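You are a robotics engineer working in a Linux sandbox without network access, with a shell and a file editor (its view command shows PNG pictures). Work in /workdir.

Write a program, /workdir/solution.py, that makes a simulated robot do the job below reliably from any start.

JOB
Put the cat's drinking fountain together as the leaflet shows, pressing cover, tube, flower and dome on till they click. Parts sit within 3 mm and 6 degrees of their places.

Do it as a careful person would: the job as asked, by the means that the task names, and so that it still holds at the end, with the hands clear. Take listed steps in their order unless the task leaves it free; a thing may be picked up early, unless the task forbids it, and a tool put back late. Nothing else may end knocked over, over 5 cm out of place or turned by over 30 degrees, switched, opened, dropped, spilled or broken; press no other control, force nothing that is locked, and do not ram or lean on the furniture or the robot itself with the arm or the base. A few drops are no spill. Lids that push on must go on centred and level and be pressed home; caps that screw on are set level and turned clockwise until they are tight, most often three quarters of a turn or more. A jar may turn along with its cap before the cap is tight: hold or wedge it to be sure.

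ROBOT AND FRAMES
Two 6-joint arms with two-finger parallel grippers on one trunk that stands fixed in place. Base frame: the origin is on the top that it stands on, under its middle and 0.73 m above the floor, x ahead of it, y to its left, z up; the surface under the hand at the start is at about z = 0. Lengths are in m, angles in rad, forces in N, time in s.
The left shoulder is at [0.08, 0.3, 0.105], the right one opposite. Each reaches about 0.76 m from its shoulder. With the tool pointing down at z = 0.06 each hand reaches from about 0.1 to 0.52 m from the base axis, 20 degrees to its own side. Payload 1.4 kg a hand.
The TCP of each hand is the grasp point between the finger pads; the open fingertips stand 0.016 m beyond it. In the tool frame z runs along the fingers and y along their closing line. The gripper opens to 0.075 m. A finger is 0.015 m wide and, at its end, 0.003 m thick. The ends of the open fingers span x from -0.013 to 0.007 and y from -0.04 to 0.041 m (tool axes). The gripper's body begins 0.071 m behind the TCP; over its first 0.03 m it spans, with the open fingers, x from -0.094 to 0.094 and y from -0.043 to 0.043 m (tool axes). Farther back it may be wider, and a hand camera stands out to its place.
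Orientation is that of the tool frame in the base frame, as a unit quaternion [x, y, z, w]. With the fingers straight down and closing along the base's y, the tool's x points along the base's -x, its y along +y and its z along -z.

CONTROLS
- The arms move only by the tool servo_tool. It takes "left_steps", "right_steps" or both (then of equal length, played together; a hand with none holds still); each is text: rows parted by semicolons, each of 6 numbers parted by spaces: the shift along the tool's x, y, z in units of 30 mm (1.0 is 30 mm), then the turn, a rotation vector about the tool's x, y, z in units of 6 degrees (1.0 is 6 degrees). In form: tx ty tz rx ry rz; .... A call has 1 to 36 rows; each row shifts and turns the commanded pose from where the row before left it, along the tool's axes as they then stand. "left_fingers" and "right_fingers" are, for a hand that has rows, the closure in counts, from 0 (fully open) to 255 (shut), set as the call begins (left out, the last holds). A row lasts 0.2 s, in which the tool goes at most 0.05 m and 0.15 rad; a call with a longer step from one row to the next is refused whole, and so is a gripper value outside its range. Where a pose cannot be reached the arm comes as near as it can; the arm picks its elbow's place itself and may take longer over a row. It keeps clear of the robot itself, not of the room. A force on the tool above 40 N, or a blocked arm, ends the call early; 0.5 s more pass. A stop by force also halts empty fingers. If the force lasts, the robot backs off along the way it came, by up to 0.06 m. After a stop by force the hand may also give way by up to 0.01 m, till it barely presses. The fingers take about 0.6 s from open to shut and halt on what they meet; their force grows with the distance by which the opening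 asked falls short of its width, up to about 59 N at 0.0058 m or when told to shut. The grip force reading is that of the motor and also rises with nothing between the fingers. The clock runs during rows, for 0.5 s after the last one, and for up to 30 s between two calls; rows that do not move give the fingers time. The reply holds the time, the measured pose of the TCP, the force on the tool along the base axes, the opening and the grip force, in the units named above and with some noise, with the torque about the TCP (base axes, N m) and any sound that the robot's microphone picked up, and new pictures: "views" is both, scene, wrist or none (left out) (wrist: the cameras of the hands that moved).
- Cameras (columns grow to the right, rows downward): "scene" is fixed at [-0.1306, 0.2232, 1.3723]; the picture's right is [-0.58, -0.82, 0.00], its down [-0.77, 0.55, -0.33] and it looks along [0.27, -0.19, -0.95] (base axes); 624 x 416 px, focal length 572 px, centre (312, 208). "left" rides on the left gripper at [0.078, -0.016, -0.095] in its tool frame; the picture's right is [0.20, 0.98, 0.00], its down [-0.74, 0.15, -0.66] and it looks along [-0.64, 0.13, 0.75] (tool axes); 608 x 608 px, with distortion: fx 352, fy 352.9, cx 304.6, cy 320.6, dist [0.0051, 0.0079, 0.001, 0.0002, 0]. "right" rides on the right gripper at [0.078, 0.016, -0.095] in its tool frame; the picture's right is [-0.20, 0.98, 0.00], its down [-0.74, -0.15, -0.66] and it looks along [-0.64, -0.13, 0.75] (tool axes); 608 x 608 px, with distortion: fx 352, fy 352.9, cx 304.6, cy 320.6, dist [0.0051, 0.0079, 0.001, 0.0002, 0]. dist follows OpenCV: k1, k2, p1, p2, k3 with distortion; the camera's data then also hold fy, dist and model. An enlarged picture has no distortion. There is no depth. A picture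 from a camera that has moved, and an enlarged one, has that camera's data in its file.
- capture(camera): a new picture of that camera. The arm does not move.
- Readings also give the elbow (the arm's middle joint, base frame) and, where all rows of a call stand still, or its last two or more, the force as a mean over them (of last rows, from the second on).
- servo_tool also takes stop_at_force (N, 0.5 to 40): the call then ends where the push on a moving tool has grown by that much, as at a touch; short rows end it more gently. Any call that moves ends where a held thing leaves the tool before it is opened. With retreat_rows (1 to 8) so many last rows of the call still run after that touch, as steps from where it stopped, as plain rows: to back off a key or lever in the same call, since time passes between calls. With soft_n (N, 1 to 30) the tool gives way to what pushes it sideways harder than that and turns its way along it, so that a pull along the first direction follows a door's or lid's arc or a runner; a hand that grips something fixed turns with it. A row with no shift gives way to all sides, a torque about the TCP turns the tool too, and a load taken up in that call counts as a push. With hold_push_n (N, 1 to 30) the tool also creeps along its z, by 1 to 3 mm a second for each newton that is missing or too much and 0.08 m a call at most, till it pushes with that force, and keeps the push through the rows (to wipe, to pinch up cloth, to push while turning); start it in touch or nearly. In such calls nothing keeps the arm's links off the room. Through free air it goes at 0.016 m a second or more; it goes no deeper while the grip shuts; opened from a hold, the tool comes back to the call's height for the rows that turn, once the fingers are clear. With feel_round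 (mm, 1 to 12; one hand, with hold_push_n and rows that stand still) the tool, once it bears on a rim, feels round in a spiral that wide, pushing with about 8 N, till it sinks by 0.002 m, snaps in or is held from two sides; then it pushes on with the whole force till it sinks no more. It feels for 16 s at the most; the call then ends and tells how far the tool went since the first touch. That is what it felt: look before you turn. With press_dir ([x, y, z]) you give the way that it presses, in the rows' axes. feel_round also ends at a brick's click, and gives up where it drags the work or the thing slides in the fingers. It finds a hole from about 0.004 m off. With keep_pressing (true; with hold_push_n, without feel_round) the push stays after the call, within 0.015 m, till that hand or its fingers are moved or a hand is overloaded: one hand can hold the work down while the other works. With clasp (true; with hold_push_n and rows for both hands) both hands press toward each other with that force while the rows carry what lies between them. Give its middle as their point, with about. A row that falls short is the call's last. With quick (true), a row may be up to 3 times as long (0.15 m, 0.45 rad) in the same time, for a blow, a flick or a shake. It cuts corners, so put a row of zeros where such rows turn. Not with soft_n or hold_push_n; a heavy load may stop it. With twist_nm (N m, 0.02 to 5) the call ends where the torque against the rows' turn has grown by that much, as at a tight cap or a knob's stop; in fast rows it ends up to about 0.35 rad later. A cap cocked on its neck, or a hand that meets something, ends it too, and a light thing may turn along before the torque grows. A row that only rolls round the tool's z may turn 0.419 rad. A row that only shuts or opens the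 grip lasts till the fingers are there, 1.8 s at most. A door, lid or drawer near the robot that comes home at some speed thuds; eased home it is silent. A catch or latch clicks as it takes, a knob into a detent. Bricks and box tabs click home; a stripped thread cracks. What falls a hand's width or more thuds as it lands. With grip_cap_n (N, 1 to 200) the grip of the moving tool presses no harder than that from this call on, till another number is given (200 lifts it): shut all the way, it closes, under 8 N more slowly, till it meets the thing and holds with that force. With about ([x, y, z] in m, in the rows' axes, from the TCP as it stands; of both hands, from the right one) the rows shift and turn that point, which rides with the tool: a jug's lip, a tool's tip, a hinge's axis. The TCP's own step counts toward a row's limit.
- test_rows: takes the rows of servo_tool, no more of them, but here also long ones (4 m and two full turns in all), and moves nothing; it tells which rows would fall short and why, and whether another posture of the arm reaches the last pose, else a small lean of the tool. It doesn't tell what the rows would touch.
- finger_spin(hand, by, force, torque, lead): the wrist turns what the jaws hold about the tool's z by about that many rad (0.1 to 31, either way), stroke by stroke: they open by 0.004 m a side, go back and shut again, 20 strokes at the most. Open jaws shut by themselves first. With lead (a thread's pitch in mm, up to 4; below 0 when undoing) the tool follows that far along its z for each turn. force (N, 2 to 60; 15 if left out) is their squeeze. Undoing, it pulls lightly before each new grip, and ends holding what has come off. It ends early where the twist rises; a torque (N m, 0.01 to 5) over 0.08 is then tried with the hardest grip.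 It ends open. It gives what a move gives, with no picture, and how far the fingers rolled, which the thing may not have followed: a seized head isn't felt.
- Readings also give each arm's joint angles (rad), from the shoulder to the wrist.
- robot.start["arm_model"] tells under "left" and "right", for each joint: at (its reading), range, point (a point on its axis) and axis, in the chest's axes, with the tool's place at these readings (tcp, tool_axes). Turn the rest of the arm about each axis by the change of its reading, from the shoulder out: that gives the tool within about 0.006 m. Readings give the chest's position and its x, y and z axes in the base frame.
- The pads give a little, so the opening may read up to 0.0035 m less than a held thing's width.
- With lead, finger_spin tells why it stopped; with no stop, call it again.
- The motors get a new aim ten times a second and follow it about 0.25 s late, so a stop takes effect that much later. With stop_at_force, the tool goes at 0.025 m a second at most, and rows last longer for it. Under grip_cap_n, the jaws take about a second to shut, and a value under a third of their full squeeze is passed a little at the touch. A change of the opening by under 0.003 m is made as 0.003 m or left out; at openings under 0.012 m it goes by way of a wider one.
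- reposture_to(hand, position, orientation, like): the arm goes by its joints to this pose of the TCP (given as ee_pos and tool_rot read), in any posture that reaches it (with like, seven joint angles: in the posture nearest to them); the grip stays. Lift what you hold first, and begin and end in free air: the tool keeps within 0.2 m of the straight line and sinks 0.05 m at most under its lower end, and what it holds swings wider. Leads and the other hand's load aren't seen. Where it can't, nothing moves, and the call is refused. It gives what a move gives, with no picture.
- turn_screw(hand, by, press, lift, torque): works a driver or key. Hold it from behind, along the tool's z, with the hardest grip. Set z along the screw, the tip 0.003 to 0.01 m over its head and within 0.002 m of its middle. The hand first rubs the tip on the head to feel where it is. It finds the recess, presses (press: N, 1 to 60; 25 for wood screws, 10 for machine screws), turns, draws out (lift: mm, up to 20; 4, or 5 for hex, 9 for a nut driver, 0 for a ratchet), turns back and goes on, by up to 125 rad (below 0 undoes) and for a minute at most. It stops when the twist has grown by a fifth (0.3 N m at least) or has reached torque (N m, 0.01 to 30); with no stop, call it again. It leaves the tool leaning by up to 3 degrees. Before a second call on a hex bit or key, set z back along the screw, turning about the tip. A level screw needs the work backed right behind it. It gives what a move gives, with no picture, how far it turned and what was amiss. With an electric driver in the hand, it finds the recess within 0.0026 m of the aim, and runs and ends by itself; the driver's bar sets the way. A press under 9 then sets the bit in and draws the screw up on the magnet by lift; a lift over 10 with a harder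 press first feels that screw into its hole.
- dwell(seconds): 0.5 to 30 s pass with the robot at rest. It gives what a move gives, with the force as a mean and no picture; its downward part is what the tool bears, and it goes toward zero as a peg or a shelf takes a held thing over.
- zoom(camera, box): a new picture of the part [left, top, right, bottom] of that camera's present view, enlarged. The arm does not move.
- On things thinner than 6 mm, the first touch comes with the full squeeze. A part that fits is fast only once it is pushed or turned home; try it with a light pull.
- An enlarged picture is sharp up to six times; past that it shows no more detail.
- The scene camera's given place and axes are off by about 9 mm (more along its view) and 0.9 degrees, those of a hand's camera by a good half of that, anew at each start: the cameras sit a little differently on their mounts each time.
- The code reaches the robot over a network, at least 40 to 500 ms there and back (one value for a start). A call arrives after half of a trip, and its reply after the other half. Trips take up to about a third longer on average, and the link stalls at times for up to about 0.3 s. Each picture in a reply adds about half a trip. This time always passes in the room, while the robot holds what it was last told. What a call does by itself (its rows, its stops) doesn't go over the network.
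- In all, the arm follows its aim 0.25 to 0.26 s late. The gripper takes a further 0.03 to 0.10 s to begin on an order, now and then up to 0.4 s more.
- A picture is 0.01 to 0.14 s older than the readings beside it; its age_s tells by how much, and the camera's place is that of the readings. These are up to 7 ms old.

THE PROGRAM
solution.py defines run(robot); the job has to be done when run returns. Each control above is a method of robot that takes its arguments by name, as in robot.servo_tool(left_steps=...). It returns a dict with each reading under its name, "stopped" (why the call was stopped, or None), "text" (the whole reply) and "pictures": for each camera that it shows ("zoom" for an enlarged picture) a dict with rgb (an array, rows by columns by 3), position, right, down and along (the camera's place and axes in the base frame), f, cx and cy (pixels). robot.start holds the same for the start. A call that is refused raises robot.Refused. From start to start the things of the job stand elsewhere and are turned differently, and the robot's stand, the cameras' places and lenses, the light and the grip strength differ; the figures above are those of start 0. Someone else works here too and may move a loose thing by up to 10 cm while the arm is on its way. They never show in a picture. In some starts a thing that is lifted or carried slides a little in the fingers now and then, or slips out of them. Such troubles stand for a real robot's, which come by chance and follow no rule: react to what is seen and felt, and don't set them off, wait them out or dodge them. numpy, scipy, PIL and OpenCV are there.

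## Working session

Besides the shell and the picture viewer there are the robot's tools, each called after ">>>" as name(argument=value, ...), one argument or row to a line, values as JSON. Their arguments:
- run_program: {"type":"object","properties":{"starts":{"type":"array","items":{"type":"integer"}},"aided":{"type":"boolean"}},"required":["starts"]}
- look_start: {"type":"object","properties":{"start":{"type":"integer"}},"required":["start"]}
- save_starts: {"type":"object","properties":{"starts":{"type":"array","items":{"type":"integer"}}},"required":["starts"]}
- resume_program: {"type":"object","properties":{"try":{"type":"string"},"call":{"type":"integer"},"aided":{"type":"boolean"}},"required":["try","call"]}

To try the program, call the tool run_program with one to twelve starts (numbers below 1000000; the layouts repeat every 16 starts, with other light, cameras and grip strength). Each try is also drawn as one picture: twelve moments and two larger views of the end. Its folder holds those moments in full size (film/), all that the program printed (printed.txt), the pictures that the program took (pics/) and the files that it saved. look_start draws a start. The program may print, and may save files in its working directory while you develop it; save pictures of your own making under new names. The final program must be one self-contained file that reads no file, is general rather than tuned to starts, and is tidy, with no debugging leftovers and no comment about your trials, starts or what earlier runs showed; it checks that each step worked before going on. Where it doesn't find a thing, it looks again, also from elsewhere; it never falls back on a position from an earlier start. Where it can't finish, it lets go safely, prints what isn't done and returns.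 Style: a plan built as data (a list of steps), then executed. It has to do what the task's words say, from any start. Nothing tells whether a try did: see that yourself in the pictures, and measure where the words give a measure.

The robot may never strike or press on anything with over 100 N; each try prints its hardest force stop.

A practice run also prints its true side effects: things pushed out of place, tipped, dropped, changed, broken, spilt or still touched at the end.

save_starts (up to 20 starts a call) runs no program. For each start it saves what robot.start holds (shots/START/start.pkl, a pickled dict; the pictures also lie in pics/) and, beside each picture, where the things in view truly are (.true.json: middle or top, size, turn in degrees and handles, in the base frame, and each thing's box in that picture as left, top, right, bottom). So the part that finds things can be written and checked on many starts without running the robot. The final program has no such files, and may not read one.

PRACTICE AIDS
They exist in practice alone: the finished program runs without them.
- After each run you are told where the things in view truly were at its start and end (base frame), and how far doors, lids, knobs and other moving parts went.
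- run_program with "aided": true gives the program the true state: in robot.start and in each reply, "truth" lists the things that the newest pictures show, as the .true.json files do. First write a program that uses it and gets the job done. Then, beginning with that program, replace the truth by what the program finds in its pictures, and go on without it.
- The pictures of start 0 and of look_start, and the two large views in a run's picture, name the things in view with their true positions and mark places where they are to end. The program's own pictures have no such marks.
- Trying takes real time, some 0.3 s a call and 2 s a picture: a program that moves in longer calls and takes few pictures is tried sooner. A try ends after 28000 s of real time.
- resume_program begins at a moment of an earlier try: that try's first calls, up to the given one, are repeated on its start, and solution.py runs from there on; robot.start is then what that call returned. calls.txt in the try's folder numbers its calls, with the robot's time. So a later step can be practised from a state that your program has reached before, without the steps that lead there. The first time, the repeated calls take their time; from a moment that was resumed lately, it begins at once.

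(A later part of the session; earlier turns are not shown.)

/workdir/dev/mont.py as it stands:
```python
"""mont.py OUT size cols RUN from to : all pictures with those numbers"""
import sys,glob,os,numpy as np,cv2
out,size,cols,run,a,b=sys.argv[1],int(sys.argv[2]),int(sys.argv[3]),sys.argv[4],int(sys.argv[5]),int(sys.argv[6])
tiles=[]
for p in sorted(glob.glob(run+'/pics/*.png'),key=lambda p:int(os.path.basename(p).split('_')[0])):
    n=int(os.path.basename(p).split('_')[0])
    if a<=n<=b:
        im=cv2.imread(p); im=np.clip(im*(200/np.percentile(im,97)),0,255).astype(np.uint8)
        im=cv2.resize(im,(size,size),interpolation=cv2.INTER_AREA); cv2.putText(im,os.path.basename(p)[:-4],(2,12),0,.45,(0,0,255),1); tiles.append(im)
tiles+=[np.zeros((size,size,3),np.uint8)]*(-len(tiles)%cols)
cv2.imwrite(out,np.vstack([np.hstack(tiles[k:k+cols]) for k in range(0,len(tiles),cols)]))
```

```bash
cd /workdir; ls -ld --time-style=full-iso runs/048_start* | awk '{print $6,$7,$9}'; python dev/mont.py pics/a.png 170 9 runs/048_start202 140 400; python dev/t80.py pics/b.png 120 runs/048_start199 runs/048_start204 runs/048_start207
```

```text
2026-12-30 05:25:18.165348447 runs/048_start199
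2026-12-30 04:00:52.829575925 runs/048_start202
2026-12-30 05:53:18.417272988 runs/048_start204
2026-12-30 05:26:27.557345330 runs/048_start207
199 ['142', '205', '240', '299', '598', '657', '741', '818', '873', '911', '1038', '1102']
204 ['144', '226', '275', '423', '646', '860', '937', '997', '1050', '1098', '1140', '1193']
207 ['146', '195', '306', '347', '447', '651', '731', '872', '980', '1015', '1069']
```

View /workdir/pics/a.png

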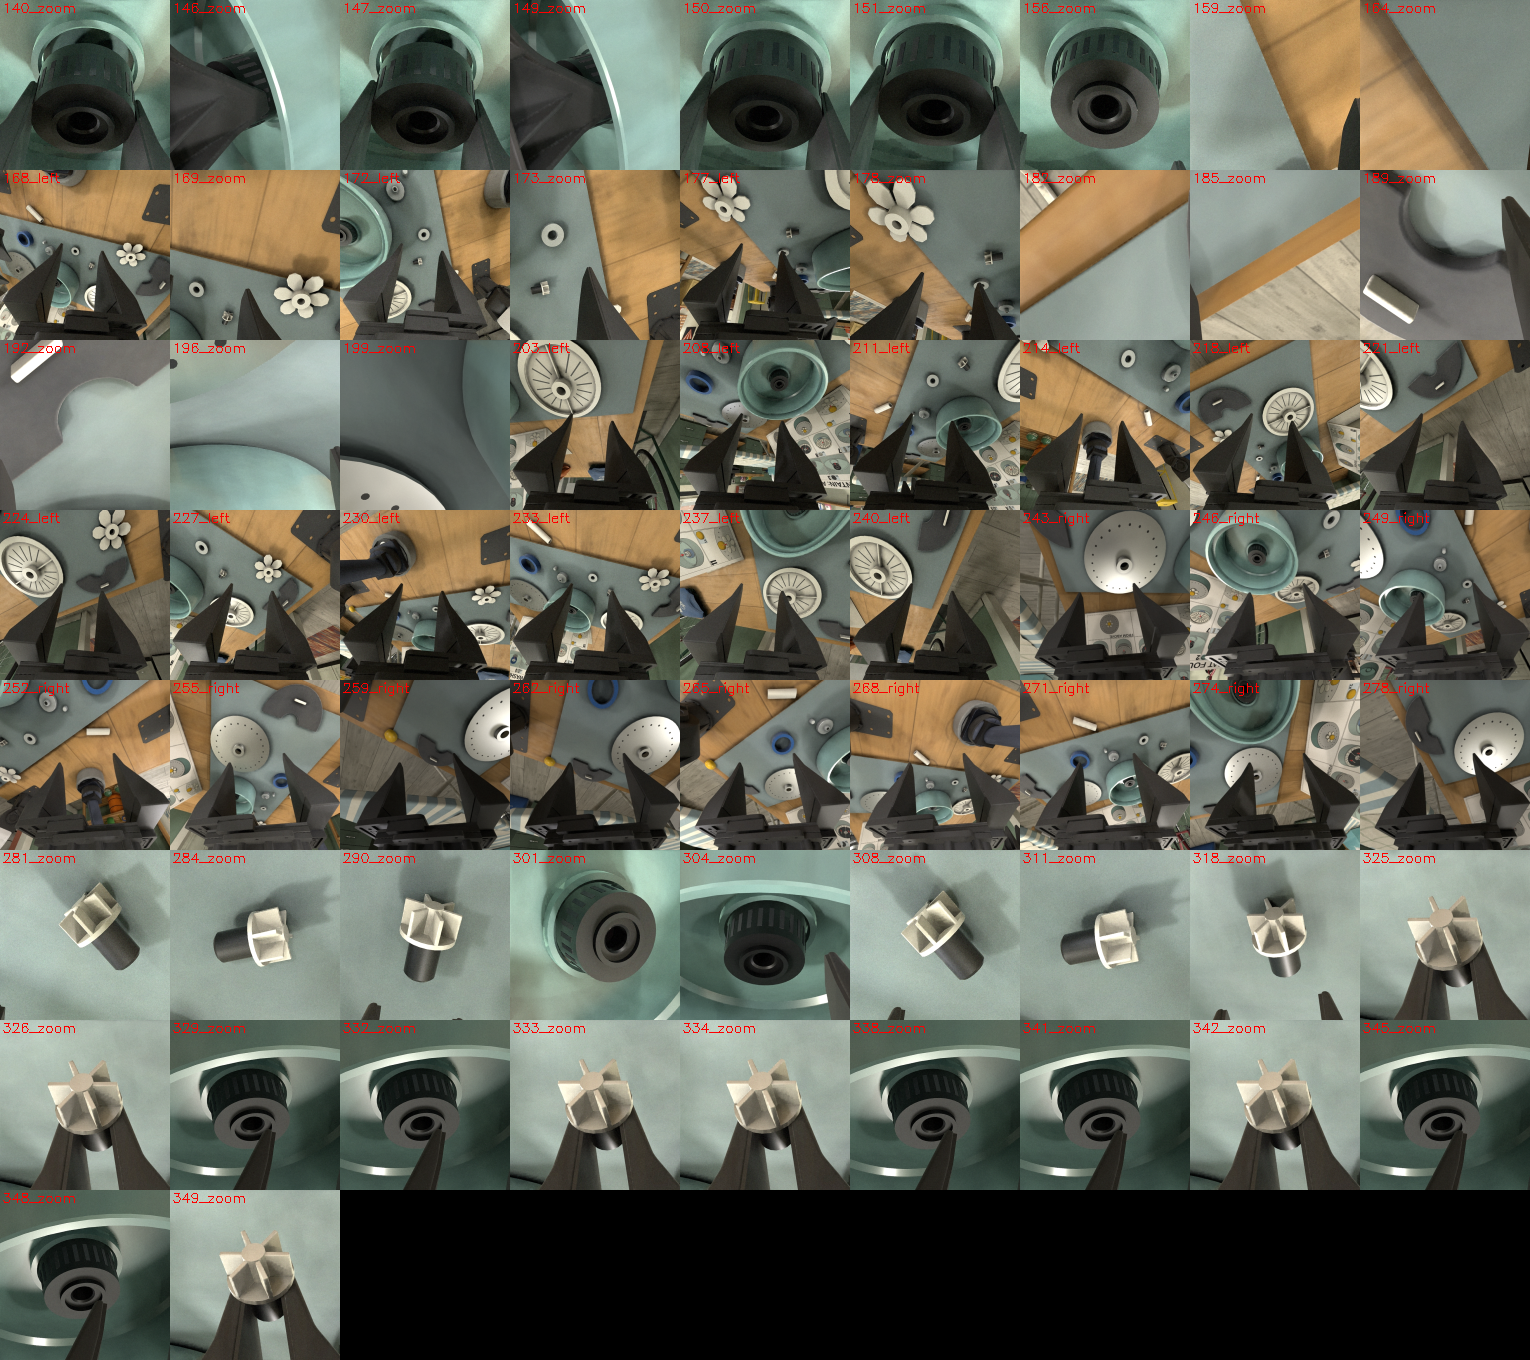

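View /workdir/pics/b.png

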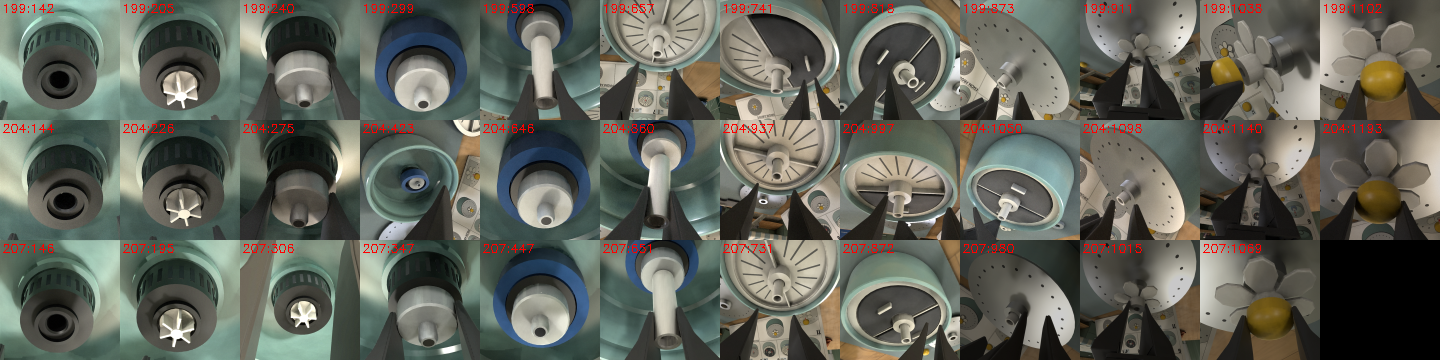

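```bash
cd /workdir; cmp solution.py runs/048_start207/solution.py && echo "solution.py is the file that ran in batch 048"; grep -n -E "open\(|truth|NOTE|SHOT" solution.py; python dev/t80.py pics/a.png 120 runs/047_start{184,185,187,189,190,191,192,193,194,195}
```

```text
solution.py is the file that ran in batch 048
184 ['142', '196', '246', '318', '505', '566', '615', '703', '765', '819', '866']
185 ['134', '232', '272', '336', '544', '602', '650', '704', '758', '818', '875']
187 ['321', '363', '445', '502', '696', '757', '801', '907', '961', '1003', '1062']
189 ['148', '221', '321', '396', '611', '672', '740', '786', '842', '891', '945']
190 ['142', '326', '392', '428', '490', '699', '759', '843', '896', '946', '982', '1039']
191 ['271', '328', '380', '470', '691', '755', '797', '964', '1060', '1107', '1171']
192 ['153', '205', '246', '390', '583', '686', '730', '778', '829', '871', '924']
193 ['135', '188', '271', '345', '569', '626', '759', '855', '903', '943', '1025']
194 ['149', '190', '251', '311', '564', '621', '709', '796', '851', '890', '957']
195 ['200', '254', '291', '364', '575', '642', '682', '779', '828', '865', '967']
```

View /workdir/pics/a.png

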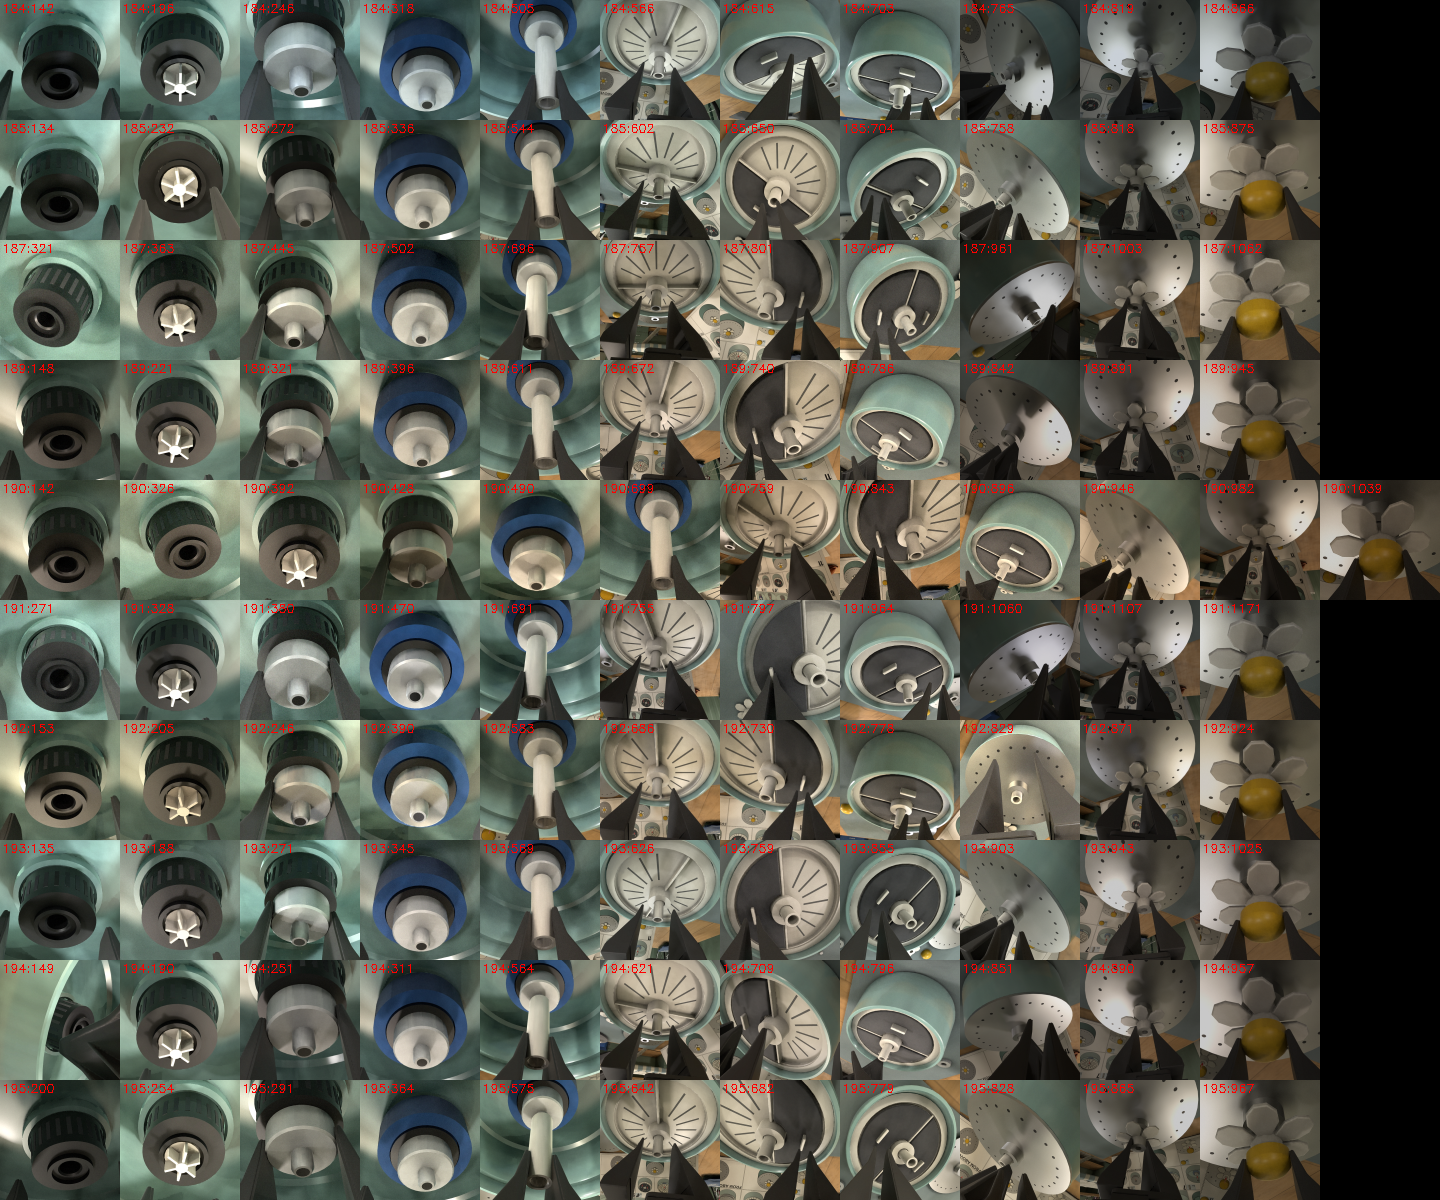

